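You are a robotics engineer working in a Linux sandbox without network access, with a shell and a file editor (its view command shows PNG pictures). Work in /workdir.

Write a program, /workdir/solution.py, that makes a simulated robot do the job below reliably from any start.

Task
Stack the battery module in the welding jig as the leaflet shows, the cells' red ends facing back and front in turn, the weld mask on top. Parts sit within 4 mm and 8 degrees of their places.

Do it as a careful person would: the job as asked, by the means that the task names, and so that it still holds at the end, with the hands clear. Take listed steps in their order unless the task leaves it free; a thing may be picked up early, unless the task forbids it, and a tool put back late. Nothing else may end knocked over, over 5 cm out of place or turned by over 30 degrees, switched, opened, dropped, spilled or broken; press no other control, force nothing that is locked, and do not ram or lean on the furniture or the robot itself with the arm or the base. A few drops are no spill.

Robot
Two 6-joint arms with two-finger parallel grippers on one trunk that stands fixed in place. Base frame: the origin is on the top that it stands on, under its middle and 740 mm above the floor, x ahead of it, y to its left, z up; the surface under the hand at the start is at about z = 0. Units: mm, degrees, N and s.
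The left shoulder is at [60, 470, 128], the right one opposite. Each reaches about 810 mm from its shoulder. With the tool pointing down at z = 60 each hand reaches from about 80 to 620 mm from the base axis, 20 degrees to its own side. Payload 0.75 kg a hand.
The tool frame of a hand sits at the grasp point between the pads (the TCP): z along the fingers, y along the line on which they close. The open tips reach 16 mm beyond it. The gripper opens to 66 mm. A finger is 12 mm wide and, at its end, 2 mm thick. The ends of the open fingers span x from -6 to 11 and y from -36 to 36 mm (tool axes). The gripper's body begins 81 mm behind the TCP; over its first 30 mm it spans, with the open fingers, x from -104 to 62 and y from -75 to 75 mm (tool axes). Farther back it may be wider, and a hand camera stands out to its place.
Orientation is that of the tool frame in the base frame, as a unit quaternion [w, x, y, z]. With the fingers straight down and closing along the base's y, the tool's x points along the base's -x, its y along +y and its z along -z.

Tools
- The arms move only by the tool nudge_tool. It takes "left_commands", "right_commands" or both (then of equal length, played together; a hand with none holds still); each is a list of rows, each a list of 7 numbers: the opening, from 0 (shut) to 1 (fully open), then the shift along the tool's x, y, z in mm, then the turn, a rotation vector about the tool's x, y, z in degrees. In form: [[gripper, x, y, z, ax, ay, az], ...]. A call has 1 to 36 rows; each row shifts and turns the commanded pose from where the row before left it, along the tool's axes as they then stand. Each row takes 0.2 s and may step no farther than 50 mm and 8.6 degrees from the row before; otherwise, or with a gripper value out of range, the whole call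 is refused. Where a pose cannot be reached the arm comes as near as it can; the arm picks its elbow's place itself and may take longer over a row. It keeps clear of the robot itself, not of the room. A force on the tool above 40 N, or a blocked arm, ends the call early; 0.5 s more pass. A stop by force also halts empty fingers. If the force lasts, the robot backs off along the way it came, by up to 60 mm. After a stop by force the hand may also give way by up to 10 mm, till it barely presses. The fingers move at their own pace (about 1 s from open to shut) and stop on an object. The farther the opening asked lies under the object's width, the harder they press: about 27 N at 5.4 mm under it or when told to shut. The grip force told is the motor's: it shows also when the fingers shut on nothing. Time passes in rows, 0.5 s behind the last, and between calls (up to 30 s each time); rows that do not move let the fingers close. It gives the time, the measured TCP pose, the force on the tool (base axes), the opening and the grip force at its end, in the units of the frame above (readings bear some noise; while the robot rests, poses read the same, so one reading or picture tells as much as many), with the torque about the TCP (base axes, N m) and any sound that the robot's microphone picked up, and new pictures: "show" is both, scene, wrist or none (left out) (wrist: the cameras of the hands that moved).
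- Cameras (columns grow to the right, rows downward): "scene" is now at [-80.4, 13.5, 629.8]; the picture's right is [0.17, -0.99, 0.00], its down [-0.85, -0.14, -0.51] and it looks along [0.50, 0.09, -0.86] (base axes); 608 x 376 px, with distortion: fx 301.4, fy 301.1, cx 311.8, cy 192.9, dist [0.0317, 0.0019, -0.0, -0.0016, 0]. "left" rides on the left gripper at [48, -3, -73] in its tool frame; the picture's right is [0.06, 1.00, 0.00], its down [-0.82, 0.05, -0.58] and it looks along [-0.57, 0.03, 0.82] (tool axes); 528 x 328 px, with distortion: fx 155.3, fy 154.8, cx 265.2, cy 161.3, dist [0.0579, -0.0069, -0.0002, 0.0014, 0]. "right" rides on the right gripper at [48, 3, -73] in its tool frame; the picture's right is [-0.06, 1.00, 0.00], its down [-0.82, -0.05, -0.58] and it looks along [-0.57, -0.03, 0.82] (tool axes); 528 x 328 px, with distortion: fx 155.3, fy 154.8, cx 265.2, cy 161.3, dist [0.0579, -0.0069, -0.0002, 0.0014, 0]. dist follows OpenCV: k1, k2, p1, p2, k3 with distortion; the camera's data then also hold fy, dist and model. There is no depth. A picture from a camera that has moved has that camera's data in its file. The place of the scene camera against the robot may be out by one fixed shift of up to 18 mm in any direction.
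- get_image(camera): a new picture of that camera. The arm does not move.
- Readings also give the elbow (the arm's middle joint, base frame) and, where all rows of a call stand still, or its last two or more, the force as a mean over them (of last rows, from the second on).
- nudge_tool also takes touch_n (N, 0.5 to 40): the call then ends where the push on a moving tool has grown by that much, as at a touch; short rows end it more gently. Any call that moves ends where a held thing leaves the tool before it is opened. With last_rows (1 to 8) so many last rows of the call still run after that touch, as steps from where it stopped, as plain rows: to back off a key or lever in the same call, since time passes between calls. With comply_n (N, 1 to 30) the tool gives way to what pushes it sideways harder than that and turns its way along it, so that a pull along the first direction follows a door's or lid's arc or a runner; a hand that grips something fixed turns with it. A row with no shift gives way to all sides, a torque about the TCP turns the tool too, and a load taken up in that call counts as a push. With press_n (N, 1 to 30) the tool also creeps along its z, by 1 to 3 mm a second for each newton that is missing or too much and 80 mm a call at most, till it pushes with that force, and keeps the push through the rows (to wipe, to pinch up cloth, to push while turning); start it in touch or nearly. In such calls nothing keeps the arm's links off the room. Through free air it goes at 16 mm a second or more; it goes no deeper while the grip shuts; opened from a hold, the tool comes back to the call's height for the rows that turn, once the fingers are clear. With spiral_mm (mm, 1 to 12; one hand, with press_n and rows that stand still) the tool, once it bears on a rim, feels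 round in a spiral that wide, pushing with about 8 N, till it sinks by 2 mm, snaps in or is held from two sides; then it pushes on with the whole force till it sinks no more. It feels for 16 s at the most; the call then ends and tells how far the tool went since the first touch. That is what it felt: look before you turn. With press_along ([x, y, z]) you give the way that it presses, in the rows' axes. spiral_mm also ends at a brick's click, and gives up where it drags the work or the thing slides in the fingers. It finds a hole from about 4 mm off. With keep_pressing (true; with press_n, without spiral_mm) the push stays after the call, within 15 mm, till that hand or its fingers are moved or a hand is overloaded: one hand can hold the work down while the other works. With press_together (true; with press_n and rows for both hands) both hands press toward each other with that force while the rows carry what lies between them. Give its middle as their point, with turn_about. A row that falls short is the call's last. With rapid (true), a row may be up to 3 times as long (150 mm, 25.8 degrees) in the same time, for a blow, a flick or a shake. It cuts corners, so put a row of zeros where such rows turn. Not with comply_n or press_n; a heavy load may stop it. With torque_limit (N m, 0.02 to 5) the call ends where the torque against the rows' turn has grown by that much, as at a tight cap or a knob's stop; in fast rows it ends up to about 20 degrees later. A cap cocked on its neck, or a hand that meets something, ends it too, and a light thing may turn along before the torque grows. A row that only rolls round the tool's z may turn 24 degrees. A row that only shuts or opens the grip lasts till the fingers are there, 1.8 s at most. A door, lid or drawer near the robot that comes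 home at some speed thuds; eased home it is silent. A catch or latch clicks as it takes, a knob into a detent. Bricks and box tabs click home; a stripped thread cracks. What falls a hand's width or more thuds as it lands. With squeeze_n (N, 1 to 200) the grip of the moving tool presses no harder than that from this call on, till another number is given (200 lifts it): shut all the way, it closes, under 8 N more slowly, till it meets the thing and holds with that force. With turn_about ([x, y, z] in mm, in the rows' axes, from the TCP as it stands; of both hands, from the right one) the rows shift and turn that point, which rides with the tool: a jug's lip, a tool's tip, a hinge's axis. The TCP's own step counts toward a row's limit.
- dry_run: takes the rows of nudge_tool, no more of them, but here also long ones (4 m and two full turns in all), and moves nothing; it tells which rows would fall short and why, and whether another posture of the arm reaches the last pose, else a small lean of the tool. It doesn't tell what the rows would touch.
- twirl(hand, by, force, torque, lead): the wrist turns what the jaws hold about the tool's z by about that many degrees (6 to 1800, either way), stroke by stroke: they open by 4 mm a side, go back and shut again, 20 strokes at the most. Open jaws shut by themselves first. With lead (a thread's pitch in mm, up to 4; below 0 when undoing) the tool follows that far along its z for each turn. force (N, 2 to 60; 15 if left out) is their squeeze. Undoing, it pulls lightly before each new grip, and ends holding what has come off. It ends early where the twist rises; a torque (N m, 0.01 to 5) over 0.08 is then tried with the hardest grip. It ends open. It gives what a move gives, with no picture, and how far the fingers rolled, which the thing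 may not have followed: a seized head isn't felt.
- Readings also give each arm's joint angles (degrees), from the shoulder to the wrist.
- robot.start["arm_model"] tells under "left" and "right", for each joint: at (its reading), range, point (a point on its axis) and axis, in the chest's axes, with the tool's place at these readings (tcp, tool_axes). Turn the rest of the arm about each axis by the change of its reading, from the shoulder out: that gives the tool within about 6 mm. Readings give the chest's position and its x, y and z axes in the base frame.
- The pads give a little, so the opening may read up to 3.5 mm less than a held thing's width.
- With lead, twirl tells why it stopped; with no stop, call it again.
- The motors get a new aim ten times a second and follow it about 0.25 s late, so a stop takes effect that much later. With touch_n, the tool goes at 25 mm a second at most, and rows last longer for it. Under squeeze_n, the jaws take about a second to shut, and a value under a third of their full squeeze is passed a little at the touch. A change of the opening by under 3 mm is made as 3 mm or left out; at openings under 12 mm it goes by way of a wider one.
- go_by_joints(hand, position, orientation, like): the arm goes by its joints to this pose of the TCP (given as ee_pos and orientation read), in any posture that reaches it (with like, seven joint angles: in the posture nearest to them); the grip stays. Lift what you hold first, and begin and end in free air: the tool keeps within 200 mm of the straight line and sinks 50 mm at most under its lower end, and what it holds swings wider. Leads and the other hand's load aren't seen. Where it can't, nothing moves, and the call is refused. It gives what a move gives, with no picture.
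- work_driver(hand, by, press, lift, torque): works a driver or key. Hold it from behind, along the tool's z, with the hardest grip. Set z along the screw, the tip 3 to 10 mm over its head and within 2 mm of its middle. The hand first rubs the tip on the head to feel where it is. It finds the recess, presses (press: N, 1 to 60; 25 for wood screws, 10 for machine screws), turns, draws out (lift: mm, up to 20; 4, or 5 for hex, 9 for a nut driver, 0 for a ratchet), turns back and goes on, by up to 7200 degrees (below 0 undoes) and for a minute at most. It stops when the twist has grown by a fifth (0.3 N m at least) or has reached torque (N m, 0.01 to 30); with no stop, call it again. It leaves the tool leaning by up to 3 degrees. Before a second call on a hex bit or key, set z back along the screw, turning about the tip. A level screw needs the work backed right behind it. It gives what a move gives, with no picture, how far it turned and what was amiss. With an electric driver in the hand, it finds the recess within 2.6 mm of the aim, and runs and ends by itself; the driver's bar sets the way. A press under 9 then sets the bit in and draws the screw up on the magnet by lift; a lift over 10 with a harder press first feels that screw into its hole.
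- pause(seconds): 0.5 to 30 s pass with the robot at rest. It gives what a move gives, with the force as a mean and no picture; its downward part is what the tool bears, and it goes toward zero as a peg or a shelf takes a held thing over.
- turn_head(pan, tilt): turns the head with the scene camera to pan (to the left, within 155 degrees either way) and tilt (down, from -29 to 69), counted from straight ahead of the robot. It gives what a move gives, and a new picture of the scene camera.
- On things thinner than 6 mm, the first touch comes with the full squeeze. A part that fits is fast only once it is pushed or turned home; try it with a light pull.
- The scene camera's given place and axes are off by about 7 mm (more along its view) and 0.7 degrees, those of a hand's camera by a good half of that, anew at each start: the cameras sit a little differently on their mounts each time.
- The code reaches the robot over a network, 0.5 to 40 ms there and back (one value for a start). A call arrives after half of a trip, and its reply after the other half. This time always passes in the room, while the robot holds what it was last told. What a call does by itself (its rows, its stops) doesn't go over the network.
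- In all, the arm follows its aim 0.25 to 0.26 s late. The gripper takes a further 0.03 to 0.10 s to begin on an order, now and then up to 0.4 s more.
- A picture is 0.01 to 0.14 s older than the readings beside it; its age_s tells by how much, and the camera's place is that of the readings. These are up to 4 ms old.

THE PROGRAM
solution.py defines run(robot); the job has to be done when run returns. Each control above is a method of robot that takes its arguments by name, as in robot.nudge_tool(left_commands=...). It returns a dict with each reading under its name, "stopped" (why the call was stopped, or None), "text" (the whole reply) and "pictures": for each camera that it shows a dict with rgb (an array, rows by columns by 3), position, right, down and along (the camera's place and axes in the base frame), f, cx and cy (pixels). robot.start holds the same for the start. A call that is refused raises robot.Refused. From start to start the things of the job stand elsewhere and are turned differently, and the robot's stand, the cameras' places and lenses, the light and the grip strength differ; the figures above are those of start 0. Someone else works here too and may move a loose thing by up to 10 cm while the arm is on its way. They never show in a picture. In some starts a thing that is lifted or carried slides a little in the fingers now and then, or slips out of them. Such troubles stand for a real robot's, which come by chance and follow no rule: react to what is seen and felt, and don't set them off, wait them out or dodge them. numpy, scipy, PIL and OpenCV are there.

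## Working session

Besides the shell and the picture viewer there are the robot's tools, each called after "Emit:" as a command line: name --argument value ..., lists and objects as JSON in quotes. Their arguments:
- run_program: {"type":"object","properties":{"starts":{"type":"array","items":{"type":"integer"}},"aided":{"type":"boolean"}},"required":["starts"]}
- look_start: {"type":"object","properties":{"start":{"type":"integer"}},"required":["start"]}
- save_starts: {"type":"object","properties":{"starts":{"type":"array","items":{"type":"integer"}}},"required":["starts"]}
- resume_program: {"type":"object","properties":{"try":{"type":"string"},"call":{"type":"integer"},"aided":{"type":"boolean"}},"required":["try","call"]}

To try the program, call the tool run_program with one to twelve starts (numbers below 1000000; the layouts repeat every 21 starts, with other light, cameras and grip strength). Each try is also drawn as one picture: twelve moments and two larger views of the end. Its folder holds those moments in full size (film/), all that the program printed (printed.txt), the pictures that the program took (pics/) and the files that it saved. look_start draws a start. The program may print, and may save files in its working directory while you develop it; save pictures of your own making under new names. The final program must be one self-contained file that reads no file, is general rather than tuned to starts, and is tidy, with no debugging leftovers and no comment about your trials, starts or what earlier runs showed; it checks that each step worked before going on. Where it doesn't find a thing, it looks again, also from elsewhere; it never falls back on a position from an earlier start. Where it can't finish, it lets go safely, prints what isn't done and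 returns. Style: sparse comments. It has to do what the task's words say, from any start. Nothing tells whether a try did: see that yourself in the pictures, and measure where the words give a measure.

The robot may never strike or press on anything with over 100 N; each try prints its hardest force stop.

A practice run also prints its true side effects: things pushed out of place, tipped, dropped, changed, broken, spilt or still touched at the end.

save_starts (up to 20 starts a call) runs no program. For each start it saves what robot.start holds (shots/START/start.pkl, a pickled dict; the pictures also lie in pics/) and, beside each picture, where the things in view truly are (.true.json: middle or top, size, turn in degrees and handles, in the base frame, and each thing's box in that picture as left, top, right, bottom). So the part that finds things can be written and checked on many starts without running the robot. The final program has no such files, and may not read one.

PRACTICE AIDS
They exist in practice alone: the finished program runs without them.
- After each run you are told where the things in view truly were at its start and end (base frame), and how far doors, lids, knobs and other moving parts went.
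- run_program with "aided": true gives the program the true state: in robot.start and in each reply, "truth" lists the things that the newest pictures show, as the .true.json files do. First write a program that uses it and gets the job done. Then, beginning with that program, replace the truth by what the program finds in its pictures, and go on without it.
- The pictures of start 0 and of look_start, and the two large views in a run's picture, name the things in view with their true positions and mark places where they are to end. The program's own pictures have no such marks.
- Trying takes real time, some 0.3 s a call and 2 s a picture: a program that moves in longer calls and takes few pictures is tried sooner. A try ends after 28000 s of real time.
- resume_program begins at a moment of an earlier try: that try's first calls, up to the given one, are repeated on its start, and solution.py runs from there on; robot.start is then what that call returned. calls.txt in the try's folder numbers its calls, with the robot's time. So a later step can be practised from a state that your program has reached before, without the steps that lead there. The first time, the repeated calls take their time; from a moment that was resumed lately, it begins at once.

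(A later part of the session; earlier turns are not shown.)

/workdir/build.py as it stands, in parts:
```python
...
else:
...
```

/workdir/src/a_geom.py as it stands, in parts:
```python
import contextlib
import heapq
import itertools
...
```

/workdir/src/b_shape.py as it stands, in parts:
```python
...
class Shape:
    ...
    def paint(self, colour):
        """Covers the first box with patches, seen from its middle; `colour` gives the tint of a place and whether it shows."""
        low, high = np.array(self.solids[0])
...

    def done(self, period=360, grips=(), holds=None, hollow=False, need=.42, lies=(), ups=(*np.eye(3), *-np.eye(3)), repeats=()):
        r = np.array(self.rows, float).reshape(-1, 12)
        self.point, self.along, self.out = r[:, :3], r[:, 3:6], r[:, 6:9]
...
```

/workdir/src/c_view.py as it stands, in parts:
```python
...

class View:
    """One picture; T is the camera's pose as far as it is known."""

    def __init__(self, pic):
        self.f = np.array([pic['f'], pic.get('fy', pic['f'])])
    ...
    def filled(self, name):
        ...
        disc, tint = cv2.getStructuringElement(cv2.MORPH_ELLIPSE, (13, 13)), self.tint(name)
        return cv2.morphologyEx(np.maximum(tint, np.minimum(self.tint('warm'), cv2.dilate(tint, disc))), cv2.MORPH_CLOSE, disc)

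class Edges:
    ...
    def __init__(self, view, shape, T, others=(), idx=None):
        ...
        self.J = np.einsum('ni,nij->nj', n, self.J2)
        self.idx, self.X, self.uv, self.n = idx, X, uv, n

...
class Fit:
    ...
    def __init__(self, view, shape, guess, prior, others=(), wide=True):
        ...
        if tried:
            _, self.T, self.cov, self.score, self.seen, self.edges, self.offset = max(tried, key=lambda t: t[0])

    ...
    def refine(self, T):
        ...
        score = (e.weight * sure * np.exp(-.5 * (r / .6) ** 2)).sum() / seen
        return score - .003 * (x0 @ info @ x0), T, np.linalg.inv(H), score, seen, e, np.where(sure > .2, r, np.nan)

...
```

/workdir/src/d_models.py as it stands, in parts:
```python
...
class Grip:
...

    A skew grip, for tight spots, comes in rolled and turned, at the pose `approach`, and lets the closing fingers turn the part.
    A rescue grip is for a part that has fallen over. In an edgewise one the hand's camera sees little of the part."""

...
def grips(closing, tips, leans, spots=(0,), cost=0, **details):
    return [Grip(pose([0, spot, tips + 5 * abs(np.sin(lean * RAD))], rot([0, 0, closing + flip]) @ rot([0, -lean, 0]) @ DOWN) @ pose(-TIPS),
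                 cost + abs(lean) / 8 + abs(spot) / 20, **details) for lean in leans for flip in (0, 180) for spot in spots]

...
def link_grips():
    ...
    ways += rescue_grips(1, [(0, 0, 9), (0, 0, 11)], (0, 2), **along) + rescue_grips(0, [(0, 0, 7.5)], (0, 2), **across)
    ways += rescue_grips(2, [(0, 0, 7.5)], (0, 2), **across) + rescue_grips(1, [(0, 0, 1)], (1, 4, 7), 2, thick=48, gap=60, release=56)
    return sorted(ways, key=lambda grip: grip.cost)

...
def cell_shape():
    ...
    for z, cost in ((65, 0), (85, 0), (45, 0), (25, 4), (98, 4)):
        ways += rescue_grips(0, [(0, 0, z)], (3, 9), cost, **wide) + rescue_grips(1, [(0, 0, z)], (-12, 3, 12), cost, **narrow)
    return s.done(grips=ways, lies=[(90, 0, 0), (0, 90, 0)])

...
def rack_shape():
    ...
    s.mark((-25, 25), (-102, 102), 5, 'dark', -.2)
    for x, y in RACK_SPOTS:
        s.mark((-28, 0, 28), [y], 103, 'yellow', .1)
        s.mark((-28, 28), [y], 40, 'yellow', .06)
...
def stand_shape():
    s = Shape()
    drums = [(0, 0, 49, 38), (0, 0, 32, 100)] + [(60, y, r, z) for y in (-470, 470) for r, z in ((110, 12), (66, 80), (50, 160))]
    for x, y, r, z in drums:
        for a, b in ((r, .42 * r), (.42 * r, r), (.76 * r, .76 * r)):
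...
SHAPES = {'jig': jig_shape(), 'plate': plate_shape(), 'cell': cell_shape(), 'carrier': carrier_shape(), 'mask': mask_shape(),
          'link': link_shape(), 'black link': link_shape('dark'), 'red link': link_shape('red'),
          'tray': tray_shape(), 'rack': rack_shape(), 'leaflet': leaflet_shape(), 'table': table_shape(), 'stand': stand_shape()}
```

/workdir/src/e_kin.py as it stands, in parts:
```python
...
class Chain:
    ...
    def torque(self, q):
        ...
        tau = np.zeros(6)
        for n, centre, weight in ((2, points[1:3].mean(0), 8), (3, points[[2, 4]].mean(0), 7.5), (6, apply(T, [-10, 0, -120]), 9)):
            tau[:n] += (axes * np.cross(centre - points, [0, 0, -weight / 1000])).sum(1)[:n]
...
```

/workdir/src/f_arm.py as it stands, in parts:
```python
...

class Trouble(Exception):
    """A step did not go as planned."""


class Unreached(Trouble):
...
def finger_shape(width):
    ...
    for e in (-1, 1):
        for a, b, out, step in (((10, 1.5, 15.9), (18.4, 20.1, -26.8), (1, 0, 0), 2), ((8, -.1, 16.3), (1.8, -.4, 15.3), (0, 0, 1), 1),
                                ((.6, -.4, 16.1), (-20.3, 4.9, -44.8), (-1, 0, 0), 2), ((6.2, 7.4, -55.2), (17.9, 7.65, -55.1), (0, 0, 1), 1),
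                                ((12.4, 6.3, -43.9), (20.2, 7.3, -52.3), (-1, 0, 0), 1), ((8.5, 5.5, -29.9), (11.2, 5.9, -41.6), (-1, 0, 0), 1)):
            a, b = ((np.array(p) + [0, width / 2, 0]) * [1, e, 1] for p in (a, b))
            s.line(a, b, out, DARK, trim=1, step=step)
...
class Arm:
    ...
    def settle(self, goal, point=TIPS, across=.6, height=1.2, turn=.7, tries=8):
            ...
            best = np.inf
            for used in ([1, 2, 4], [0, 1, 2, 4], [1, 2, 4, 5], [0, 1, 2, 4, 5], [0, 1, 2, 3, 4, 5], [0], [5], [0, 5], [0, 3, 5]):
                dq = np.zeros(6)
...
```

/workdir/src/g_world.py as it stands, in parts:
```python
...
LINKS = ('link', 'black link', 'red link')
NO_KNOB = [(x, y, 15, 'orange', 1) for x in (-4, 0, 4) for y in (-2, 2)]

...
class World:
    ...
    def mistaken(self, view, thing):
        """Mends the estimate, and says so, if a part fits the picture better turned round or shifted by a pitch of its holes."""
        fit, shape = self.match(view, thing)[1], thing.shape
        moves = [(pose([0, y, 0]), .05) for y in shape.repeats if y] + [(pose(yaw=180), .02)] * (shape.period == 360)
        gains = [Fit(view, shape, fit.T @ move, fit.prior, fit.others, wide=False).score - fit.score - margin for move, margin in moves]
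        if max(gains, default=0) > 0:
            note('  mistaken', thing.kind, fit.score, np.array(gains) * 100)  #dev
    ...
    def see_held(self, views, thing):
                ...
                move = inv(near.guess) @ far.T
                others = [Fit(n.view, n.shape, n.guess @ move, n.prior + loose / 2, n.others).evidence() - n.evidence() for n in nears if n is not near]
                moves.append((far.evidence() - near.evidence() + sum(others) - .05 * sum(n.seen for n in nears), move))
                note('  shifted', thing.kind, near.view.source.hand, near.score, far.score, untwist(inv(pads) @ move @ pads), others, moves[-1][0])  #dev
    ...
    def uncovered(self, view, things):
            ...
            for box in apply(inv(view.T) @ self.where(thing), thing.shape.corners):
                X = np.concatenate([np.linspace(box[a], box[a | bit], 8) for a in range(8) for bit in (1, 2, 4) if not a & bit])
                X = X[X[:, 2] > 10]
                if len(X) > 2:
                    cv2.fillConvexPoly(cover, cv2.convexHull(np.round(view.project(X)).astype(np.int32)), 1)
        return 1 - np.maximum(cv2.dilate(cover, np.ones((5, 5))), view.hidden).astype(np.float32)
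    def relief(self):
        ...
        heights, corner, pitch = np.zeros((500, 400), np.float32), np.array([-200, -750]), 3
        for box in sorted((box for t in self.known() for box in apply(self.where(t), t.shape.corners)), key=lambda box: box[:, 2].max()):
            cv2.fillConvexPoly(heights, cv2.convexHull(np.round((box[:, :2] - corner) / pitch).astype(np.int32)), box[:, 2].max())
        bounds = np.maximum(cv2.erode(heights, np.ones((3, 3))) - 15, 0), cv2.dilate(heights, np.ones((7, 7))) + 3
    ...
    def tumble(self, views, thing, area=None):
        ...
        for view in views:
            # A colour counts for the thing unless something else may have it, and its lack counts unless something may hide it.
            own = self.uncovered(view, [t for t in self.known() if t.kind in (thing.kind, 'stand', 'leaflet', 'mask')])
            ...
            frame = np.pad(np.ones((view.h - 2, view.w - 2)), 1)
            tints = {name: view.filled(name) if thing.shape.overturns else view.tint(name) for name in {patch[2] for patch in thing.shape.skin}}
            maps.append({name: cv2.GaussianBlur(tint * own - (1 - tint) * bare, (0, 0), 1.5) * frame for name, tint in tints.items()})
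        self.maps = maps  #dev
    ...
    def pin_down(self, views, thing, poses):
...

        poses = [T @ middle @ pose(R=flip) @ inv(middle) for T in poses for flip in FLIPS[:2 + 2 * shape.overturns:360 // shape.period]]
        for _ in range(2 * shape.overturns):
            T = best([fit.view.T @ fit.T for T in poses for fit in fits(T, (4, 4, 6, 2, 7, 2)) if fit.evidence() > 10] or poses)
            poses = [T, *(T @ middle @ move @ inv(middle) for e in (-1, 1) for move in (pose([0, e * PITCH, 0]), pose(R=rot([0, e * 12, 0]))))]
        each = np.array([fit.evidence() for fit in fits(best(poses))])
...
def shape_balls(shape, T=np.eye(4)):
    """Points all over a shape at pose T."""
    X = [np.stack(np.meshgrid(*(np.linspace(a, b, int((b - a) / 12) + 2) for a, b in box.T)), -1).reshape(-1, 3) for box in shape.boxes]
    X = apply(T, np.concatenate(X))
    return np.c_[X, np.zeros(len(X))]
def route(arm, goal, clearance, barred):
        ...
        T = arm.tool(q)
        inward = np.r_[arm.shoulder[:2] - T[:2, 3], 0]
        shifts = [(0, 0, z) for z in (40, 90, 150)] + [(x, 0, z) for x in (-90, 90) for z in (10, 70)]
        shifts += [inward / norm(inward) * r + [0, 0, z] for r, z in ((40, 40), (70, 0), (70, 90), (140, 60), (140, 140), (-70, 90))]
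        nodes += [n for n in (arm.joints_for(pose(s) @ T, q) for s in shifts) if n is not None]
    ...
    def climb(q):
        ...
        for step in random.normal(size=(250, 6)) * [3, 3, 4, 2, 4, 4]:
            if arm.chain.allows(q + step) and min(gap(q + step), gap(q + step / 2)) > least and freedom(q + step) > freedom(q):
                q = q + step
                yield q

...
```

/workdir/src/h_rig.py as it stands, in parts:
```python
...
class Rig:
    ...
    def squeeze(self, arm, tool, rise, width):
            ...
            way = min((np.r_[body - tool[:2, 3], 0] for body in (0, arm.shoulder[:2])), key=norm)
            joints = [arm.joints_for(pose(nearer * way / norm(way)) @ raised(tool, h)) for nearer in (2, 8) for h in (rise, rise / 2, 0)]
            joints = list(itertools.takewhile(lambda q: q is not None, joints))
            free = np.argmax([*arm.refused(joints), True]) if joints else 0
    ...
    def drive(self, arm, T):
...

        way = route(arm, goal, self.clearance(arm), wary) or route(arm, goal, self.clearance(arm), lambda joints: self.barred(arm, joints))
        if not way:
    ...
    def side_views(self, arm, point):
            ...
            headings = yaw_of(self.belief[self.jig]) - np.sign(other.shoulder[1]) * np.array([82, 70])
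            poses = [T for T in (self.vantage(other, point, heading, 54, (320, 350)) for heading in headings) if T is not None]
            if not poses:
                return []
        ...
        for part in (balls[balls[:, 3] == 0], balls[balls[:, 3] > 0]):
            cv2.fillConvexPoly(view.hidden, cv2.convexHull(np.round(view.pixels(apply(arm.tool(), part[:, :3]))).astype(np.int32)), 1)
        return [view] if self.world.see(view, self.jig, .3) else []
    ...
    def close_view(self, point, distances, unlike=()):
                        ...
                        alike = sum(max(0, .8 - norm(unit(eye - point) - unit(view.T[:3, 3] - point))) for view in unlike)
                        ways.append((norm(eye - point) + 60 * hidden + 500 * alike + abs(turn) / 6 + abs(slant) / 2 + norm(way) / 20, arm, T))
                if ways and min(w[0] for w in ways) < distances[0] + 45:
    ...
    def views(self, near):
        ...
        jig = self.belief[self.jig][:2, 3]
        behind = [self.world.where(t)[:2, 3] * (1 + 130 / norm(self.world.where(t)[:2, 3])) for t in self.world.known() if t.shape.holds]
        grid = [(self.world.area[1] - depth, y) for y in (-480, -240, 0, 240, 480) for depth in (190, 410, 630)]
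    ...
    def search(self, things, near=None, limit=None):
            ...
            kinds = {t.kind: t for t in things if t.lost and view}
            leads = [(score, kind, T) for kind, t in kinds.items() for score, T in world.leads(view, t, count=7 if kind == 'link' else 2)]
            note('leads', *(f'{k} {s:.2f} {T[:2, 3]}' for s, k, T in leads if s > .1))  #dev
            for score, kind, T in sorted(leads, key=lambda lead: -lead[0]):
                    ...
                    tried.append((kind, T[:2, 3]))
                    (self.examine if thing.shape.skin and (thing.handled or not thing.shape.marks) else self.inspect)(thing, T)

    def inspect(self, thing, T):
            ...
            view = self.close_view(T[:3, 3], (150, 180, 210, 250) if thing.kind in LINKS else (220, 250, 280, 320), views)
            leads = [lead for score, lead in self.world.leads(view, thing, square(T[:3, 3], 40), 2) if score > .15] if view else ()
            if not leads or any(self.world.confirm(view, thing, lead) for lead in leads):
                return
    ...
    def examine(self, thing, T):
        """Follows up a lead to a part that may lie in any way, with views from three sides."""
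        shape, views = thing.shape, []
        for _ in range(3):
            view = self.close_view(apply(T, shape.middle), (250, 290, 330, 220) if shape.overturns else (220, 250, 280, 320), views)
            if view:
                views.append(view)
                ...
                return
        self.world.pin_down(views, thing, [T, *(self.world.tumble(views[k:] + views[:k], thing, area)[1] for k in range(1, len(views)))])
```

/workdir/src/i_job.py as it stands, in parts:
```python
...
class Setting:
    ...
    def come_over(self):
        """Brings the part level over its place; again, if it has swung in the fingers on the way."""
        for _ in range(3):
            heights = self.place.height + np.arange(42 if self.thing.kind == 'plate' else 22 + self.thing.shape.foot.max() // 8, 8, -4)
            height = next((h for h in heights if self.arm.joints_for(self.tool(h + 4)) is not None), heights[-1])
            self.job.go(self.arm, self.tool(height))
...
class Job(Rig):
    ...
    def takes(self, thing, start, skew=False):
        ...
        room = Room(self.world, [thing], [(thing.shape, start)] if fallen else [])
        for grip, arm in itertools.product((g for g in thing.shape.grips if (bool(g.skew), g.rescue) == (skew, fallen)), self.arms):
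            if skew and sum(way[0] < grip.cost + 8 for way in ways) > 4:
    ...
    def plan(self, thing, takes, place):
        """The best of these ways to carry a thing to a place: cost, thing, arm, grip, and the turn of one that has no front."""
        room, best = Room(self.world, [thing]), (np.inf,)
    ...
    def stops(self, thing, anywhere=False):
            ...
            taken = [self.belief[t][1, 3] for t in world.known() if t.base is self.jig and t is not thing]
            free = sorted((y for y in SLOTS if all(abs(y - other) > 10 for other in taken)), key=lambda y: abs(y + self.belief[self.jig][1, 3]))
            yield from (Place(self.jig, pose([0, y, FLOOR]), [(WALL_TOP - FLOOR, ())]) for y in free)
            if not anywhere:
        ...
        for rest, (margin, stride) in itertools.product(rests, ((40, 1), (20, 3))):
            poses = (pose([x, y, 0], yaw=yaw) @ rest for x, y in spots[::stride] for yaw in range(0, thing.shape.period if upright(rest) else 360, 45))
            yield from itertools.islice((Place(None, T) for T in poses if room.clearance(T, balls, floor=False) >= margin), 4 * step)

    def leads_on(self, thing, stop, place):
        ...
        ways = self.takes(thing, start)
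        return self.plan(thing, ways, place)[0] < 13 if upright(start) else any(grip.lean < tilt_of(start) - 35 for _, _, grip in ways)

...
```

```bash
cd /workdir/dev; cp -r ../src /tmp/src_pretidy; cat > /tmp/e.py <<'E'
from ed import *
sub('a_geom','import contextlib\n','''"""Stacks the battery module in the welding jig: plates, cells, carrier, links and weld mask.

Every part is found and followed by fitting a model of its edges to the pictures. The same fits estimate the errors of the
arms' joints and of the cameras, so that each part is lined up with the jig as the hand's camera sees the two."""

import contextlib
''')
sub('b_shape','"""Covers the first box with patches, seen from its middle; `colour` gives the tint of a place and whether it shows."""',
 '"""Covers the first box with patches; `colour` gives the tint of a place and whether it shows."""')
sub('b_shape',"def done(self, period=360, grips=(), holds=None, hollow=False, need=.42, lies=(), ups=(*np.eye(3), *-np.eye(3)), repeats=()):",
 "def done(self, period=360, grips=(), holds=None, hollow=False, need=.42,\n             lies=(), ups=(*np.eye(3), *-np.eye(3)), repeats=()):")
sub('c_view',"        return cv2.morphologyEx(np.maximum(tint, np.minimum(self.tint('warm'), cv2.dilate(tint, disc))), cv2.MORPH_CLOSE, disc)",
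 "        copper = np.minimum(self.tint('warm'), cv2.dilate(tint, disc))\n        return cv2.morphologyEx(np.maximum(tint, copper), cv2.MORPH_CLOSE, disc)")
sub('c_view',"self.idx, self.X, self.uv, self.n = idx, X, uv, n","self.idx, self.uv, self.n = idx, uv, n")
sub('c_view',"_, self.T, self.cov, self.score, self.seen, self.edges, self.offset = max","_, self.T, self.cov, self.score, self.seen = max")
sub('c_view',"np.linalg.inv(H), score, seen, e, np.where(sure > .2, r, np.nan)","np.linalg.inv(H), score, seen")
sub('d_models','''    A skew grip, for tight spots, comes in rolled and turned, at the pose `approach`, and lets the closing fingers turn the part.
    A rescue grip is for a part that has fallen over. In an edgewise one the hand's camera sees little of the part."""''',
'''    A skew grip, for tight spots, comes in rolled and turned, at the pose `approach`, and lets the closing fingers turn
    the part. A rescue grip is for a part that has fallen over. In an edgewise one the hand's camera sees little of it."""''')
sub('d_models','''    return [Grip(pose([0, spot, tips + 5 * abs(np.sin(lean * RAD))], rot([0, 0, closing + flip]) @ rot([0, -lean, 0]) @ DOWN) @ pose(-TIPS),
                 cost + abs(lean) / 8 + abs(spot) / 20, **details) for lean in leans for flip in (0, 180) for spot in spots]''',
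'''    """Grips from above, closing at an angle to the shape's y, with the fingertips at a height over its underside."""
    ways = []
    for lean, flip, spot in itertools.product(leans, (0, 180), spots):
        T = pose([0, spot, tips + 5 * abs(np.sin(lean * RAD))], rot([0, 0, closing + flip]) @ rot([0, -lean, 0]) @ DOWN)
        ways.append(Grip(T @ pose(-TIPS), cost + abs(lean) / 8 + abs(spot) / 20, **details))
    return ways''')
sub('d_models',"    ways += rescue_grips(2, [(0, 0, 7.5)], (0, 2), **across) + rescue_grips(1,","    ways += rescue_grips(2, [(0, 0, 7.5)], (0, 2), **across)\n    ways += rescue_grips(1,")
sub('d_models',"(3, 9), cost, **wide) + rescue_grips(1,","(3, 9), cost, **wide)\n        ways += rescue_grips(1,")
sub('d_models',"(0, 0, 32, 100)] + [(60","(0, 0, 32, 100)]\n    drums += [(60")
sub('d_models',"""          'link': link_shape(), 'black link': link_shape('dark'), 'red link': link_shape('red'),
          'tray': tray_shape(), 'rack': rack_shape(), 'leaflet'""","""          'link': link_shape(), 'black link': link_shape('dark'), 'red link': link_shape('red'), 'tray': tray_shape(),
          'rack': rack_shape(), 'leaflet'""")
sub('d_models',"    for x, y in RACK_SPOTS:\n        s.mark((-28, 0, 28)","    for _, y in RACK_SPOTS:\n        s.mark((-28, 0, 28)")
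sub('e_kin',"        for n, centre, weight in ((2, points[1:3].mean(0), 8), (3, points[[2, 4]].mean(0), 7.5), (6, apply(T, [-10, 0, -120]), 9)):",
 "        masses = (2, points[1:3].mean(0), 8), (3, points[[2, 4]].mean(0), 7.5), (6, apply(T, [-10, 0, -120]), 9)\n        for n, centre, weight in masses:")
cut('f_arm',"        for a, b, out, step in (((10","            a, b = ((np.array","        for a, b, out, step in FINGER_EDGES:\n")
sub('f_arm',"\n\n\nclass Trouble(",'''
FINGER_EDGES = [((10, 1.5, 15.9), (18.4, 20.1, -26.8), (1, 0, 0), 2), ((8, -.1, 16.3), (1.8, -.4, 15.3), (0, 0, 1), 1),
                ((.6, -.4, 16.1), (-20.3, 4.9, -44.8), (-1, 0, 0), 2), ((6.2, 7.4, -55.2), (17.9, 7.65, -55.1), (0, 0, 1), 1),
                ((12.4, 6.3, -43.9), (20.2, 7.3, -52.3), (-1, 0, 0), 1), ((8.5, 5.5, -29.9), (11.2, 5.9, -41.6), (-1, 0, 0), 1)]
JOINT_SETS = [[1, 2, 4], [0, 1, 2, 4], [1, 2, 4, 5], [0, 1, 2, 4, 5], [0, 1, 2, 3, 4, 5], [0], [5], [0, 5], [0, 3, 5]]


class Trouble(''')
sub('f_arm',"for used in ([1, 2, 4], [0, 1, 2, 4], [1, 2, 4, 5], [0, 1, 2, 4, 5], [0, 1, 2, 3, 4, 5], [0], [5], [0, 5], [0, 3, 5]):","for used in JOINT_SETS:")
sub('g_world','"""Mends the estimate, and says so, if a part fits the picture better turned round or shifted by a pitch of its holes."""',
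 '"""Mends the estimate, and says so, if a part fits the picture better turned round or shifted by a pitch."""')
sub('g_world',"wide=False).score - fit.score - margin for move, margin in moves]","wide=False).score - fit.score - margin\n                 for move, margin in moves]")
sub('g_world',".evidence() - n.evidence() for n in nears if n is not near]",".evidence() - n.evidence()\n                          for n in nears if n is not near]")
sub('g_world',"                X = np.concatenate([np.linspace(box[a], box[a | bit], 8) for a in range(8) for bit in (1, 2, 4) if not a & bit])",
 "                X = np.concatenate([np.linspace(box[a], box[b], 8) for a, b in BOX_EDGES])")
sub('g_world',"NO_KNOB = ","BOX_EDGES = [(a, a | bit) for a in range(8) for bit in (1, 2, 4) if not a & bit]\nNO_KNOB = ")
sub('g_world',"cv2.fillConvexPoly(cover, cv2.convexHull(np.round(view.project(X)).astype(np.int32)), 1)","fill_hull(cover, view.project(X), 1)")
sub('g_world','''        for box in sorted((box for t in self.known() for box in apply(self.where(t), t.shape.corners)), key=lambda box: box[:, 2].max()):
            cv2.fillConvexPoly(heights, cv2.convexHull(np.round((box[:, :2] - corner) / pitch).astype(np.int32)), box[:, 2].max())''',
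'''        boxes = [box for t in self.known() for box in apply(self.where(t), t.shape.corners)]
        for box in sorted(boxes, key=lambda box: box[:, 2].max()):
            fill_hull(heights, (box[:, :2] - corner) / pitch, box[:, 2].max())''')
sub('h_rig',"cv2.fillConvexPoly(view.hidden, cv2.convexHull(np.round(view.pixels(apply(arm.tool(), part[:, :3]))).astype(np.int32)), 1)","fill_hull(view.hidden, view.pixels(apply(arm.tool(), part[:, :3])), 1)")
sub('c_view',"\n\n\nclass View:",'''


def fill_hull(image, points, value):
    cv2.fillConvexPoly(image, cv2.convexHull(np.round(points).astype(np.int32)), value)


class View:''')
sub('g_world',"# A colour counts for the thing unless something else may have it, and its lack counts unless something may hide it.",
 "# A colour counts unless another thing may have it, and its lack counts unless another thing may hide it.")
sub('g_world','''            tints = {name: view.filled(name) if thing.shape.overturns else view.tint(name) for name in {patch[2] for patch in thing.shape.skin}}
            maps.append({name: cv2.GaussianBlur(tint * own - (1 - tint) * bare, (0, 0), 1.5) * frame for name, tint in tints.items()})''',
'''            tint = view.filled if thing.shape.overturns else view.tint
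            tints = {name: tint(name) for name in {patch[2] for patch in thing.shape.skin}}
            maps.append({name: cv2.GaussianBlur(t * own - (1 - t) * bare, (0, 0), 1.5) * frame for name, t in tints.items()})''')
sub('g_world','''        poses = [T @ middle @ pose(R=flip) @ inv(middle) for T in poses for flip in FLIPS[:2 + 2 * shape.overturns:360 // shape.period]]
        for _ in range(2 * shape.overturns):
            T = best([fit.view.T @ fit.T for T in poses for fit in fits(T, (4, 4, 6, 2, 7, 2)) if fit.evidence() > 10] or poses)
            poses = [T, *(T @ middle @ move @ inv(middle) for e in (-1, 1) for move in (pose([0, e * PITCH, 0]), pose(R=rot([0, e * 12, 0]))))]''',
'''        flips = FLIPS[:2 + 2 * shape.overturns:360 // shape.period]
        moves = [move for e in (-1, 1) for move in (pose([0, e * PITCH, 0]), pose(R=rot([0, e * 12, 0])))]
        poses = [T @ middle @ pose(R=flip) @ inv(middle) for T in poses for flip in flips]
        for _ in range(2 * shape.overturns):
            refined = [fit.view.T @ fit.T for T in poses for fit in fits(T, (4, 4, 6, 2, 7, 2)) if fit.evidence() > 10]
            T = best(refined or poses)
            poses = [T, *(T @ middle @ move @ inv(middle) for move in moves)]''')
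sub('g_world','''    X = [np.stack(np.meshgrid(*(np.linspace(a, b, int((b - a) / 12) + 2) for a, b in box.T)), -1).reshape(-1, 3) for box in shape.boxes]
    X = apply(T, np.concatenate(X))''','''    grids = [np.meshgrid(*(np.linspace(a, b, int((b - a) / 12) + 2) for a, b in box.T)) for box in shape.boxes]
    X = apply(T, np.concatenate([np.stack(grid, -1).reshape(-1, 3) for grid in grids]))''')
sub('g_world',"        inward = np.r_[arm.shoulder[:2] - T[:2, 3], 0]\n","        inward = unit(np.r_[arm.shoulder[:2] - T[:2, 3], 0])\n")
sub('g_world',"inward / norm(inward) * r","inward * r")
sub('g_world',"            if arm.chain.allows(q + step) and min(gap(q + step), gap(q + step / 2)) > least and freedom(q + step) > freedom(q):\n                q = q + step\n",
 "            new = q + step\n            if arm.chain.allows(new) and min(gap(new), gap(q + step / 2)) > least and freedom(new) > freedom(q):\n                q = new\n")
sub('h_rig',"            joints = [arm.joints_for(pose(nearer * way / norm(way)) @ raised(tool, h)) for nearer in (2, 8) for h in (rise, rise / 2, 0)]\n            joints = list(itertools.takewhile(lambda q: q is not None, joints))",
 "            poses = [pose(nearer * unit(way)) @ raised(tool, h) for nearer in (2, 8) for h in (rise, rise / 2, 0)]\n            joints = list(itertools.takewhile(lambda q: q is not None, map(arm.joints_for, poses)))")
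sub('h_rig',"        way = route(arm, goal, self.clearance(arm), wary) or route(arm, goal, self.clearance(arm), lambda joints: self.barred(arm, joints))",
 "        clearance = self.clearance(arm)\n        way = route(arm, goal, clearance, wary) or route(arm, goal, clearance, lambda joints: self.barred(arm, joints))")
sub('h_rig',"            poses = [T for T in (self.vantage(other, point, heading, 54, (320, 350)) for heading in headings) if T is not None]\n",
 "            poses = [self.vantage(other, point, heading, 54, (320, 350)) for heading in headings]\n            poses = [T for T in poses if T is not None]\n")
sub('h_rig',"                        ways.append((norm(eye - point) + 60 * hidden + 500 * alike + abs(turn) / 6 + abs(slant) / 2 + norm(way) / 20, arm, T))",
 "                        awkward = abs(turn) / 6 + abs(slant) / 2 + norm(way) / 20\n                        ways.append((norm(eye - point) + 60 * hidden + 500 * alike + awkward, arm, T))")
sub('h_rig',"        behind = [self.world.where(t)[:2, 3] * (1 + 130 / norm(self.world.where(t)[:2, 3])) for t in self.world.known() if t.shape.holds]",
 "        holders = [self.world.where(t)[:2, 3] for t in self.world.known() if t.shape.holds]\n        behind = [point + 130 * unit(point) for point in holders]")
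sub('h_rig',"for kind, t in kinds.items() for score, T in world.leads(","for kind, t in kinds.items()\n                     for score, T in world.leads(")
sub('h_rig',"                    (self.examine if thing.shape.skin and (thing.handled or not thing.shape.marks) else self.inspect)(thing, T)",
 "                    tumbled = thing.shape.skin and (thing.handled or not thing.shape.marks)\n                    (self.examine if tumbled else self.inspect)(thing, T)")
sub('h_rig',"            leads = [lead for score, lead in self.world.leads(view, thing, square(T[:3, 3], 40), 2) if score > .15] if view else ()\n",
 "            scored = self.world.leads(view, thing, square(T[:3, 3], 40), 2) if view else ()\n            leads = [lead for score, lead in scored if score > .15]\n")
sub('h_rig',"        shape, views = thing.shape, []\n        for _ in range(3):\n            view = self.close_view(apply(T, shape.middle), (250, 290, 330, 220) if shape.overturns else (220, 250, 280, 320), views)",
 "        shape, views = thing.shape, []\n        distances = (250, 290, 330, 220) if shape.overturns else (220, 250, 280, 320)\n        for _ in range(3):\n            view = self.close_view(apply(T, shape.middle), distances, views)")
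sub('h_rig',"        self.world.pin_down(views, thing, [T, *(self.world.tumble(views[k:] + views[:k], thing, area)[1] for k in range(1, len(views)))])",
 "        others = [self.world.tumble(views[k:] + views[:k], thing, area)[1] for k in range(1, len(views))]\n        self.world.pin_down(views, thing, [T, *others])")
sub('i_job',"        for _ in range(3):\n            heights = self.place.height + np.arange(42 if self.thing.kind == 'plate' else 22 + self.thing.shape.foot.max() // 8, 8, -4)\n",
 "        headroom = 42 if self.thing.kind == 'plate' else 22 + self.thing.shape.foot.max() // 8\n        heights = self.place.height + np.arange(headroom, 8, -4)\n        for _ in range(3):\n")
sub('i_job',"        for grip, arm in itertools.product((g for g in thing.shape.grips if (bool(g.skew), g.rescue) == (skew, fallen)), self.arms):",
 "        fitting = (grip for grip in thing.shape.grips if (bool(grip.skew), grip.rescue) == (skew, fallen))\n        for grip, arm in itertools.product(fitting, self.arms):")
sub('i_job','"""The best of these ways to carry a thing to a place: cost, thing, arm, grip, and the turn of one that has no front."""',
 '"""The best of these ways to carry a thing to a place: cost, thing, arm, grip and the thing\'s turn."""')
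sub('i_job',"            free = sorted((y for y in SLOTS if all(abs(y - other) > 10 for other in taken)), key=lambda y: abs(y + self.belief[self.jig][1, 3]))\n",
 "            free = [y for y in SLOTS if all(abs(y - other) > 10 for other in taken)]\n            free.sort(key=lambda y: abs(y + self.belief[self.jig][1, 3]))\n")
sub('i_job','''            poses = (pose([x, y, 0], yaw=yaw) @ rest for x, y in spots[::stride] for yaw in range(0, thing.shape.period if upright(rest) else 360, 45))
            yield from itertools.islice((Place(None, T) for T in poses if room.clearance(T, balls, floor=False) >= margin), 4 * step)''',
'''            yaws = range(0, thing.shape.period if upright(rest) else 360, 45)
            poses = (pose([x, y, 0], yaw=yaw) @ rest for x, y in spots[::stride] for yaw in yaws)
            clear = (Place(None, T) for T in poses if room.clearance(T, balls, floor=False) >= margin)
            yield from itertools.islice(clear, 4 * step)''')
sub('i_job',"        return self.plan(thing, ways, place)[0] < 13 if upright(start) else any(grip.lean < tilt_of(start) - 35 for _, _, grip in ways)",
 "        if upright(start):\n            return self.plan(thing, ways, place)[0] < 13\n        return any(grip.lean < tilt_of(start) - 35 for _, _, grip in ways)")
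sub('i_job','"""Ways to push a thing with a fingertip to where a hand can take it: arm, opening, the tool\'s first pose, and its shift."""',
 '"""Ways to push a thing with a fingertip to where a hand can take it: arm, opening, first pose and shift."""')
sub('i_job','''        world, view = self.world, arm.look()
        if not thing.base or world.see(view, thing.base, .28) or thing.base is self.jig:
            if world.see_either(view, thing, spread(doubt), spread(wide)) if wide else world.see(view, thing, need, spread(doubt)):''',
'''        world, view, doubt = self.world, arm.look(), spread(doubt)
        if not thing.base or world.see(view, thing.base, .28) or thing.base is self.jig:
            if world.see_either(view, thing, doubt, spread(wide)) if wide else world.see(view, thing, need, doubt):''')
sub('i_job',"            beside, rise = inv(self.world.where(thing)) @ tool, shape_balls(thing.shape, self.world.where(thing))[:, 2].max() + 15\n",
 "            T = self.world.where(thing)\n            beside, rise = inv(T) @ tool, shape_balls(thing.shape, T)[:, 2].max() + 15\n")
sub('i_job',"            if self.access(arm, Setting(self, arm, place, turn).tool(), place.height + 22, arm.grip.release, room) < 14 and suits(place):",
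 "            tool = Setting(self, arm, place, turn).tool()\n            if self.access(arm, tool, place.height + 22, arm.grip.release, room) < 14 and suits(place):")
sub('i_job',"                for thing in world.things:\n                    if thing.lost and (thing.shape.holds and any(t.base is thing for t in wanted) or thing in wanted and thing.haunts):\n",
 "                for thing in world.things:\n                    needed = thing.shape.holds and any(t.base is thing for t in wanted) or thing in wanted and thing.haunts\n                    if thing.lost and needed:\n")
E
PYTHONPATH=. python /tmp/e.py; cd ..; for f in src/*.py; do awk -v f=$f 'length>126 && $0 !~ /#dev$/ {print f":"FNR":"length}' $f; done; python build.py; cd dev;  timeout 500 python t_turn.py 1 4 2>&1 | tail -30; grep -n "fit.edges\|'uv'\|'offset'" *.py | head -5
```

```text
src/f_arm.py:14:128
2449 lines
1 carrier False [ 198. -240.   14.] [-0.25  0.01 -0.97] OK shove[ 0. 38.  0.] !no hand can  r90/roll0/c15 (97,-120,t39) r20/roll0/c3 J dry 49 4s
4 carrier True [ 35. -95.  39.] [-0.97  0.03 -0.25] OK r90/roll0/c5 (140,-237,t39) r0/roll0/c1 J dry 39 4s
hook.py:12:    if hasattr(fit, 'edges'): r.update(uv=fit.edges.uv.astype('float32'), offset=fit.offset.astype('float32'))
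tools.py:66:        if 'uv' in f:
tools.py:67:            for u,r in zip(f['uv'],f['offset']):
```

```bash
cd /workdir; python - <<'E'
import sys; sys.path.insert(0,'dev')
from ed import *
sub('f_arm',"""FINGER_EDGES = [((10, 1.5, 15.9), (18.4, 20.1, -26.8), (1, 0, 0), 2), ((8, -.1, 16.3), (1.8, -.4, 15.3), (0, 0, 1), 1),
                ((.6, -.4, 16.1), (-20.3, 4.9, -44.8), (-1, 0, 0), 2), ((6.2, 7.4, -55.2), (17.9, 7.65, -55.1), (0, 0, 1), 1),
                ((12.4, 6.3, -43.9), (20.2, 7.3, -52.3), (-1, 0, 0), 1), ((8.5, 5.5, -29.9), (11.2, 5.9, -41.6), (-1, 0, 0), 1)]""",
"""FINGER_EDGES = [((10, 1.5, 15.9), (18.4, 20.1, -26.8), (1, 0, 0), 2),
                ((8, -.1, 16.3), (1.8, -.4, 15.3), (0, 0, 1), 1),
                ((.6, -.4, 16.1), (-20.3, 4.9, -44.8), (-1, 0, 0), 2),
                ((6.2, 7.4, -55.2), (17.9, 7.65, -55.1), (0, 0, 1), 1),
                ((12.4, 6.3, -43.9), (20.2, 7.3, -52.3), (-1, 0, 0), 1),
                ((8.5, 5.5, -29.9), (11.2, 5.9, -41.6), (-1, 0, 0), 1)]""")
E
python build.py; cp -r src /tmp/src_044
```

```text
2452 lines
```

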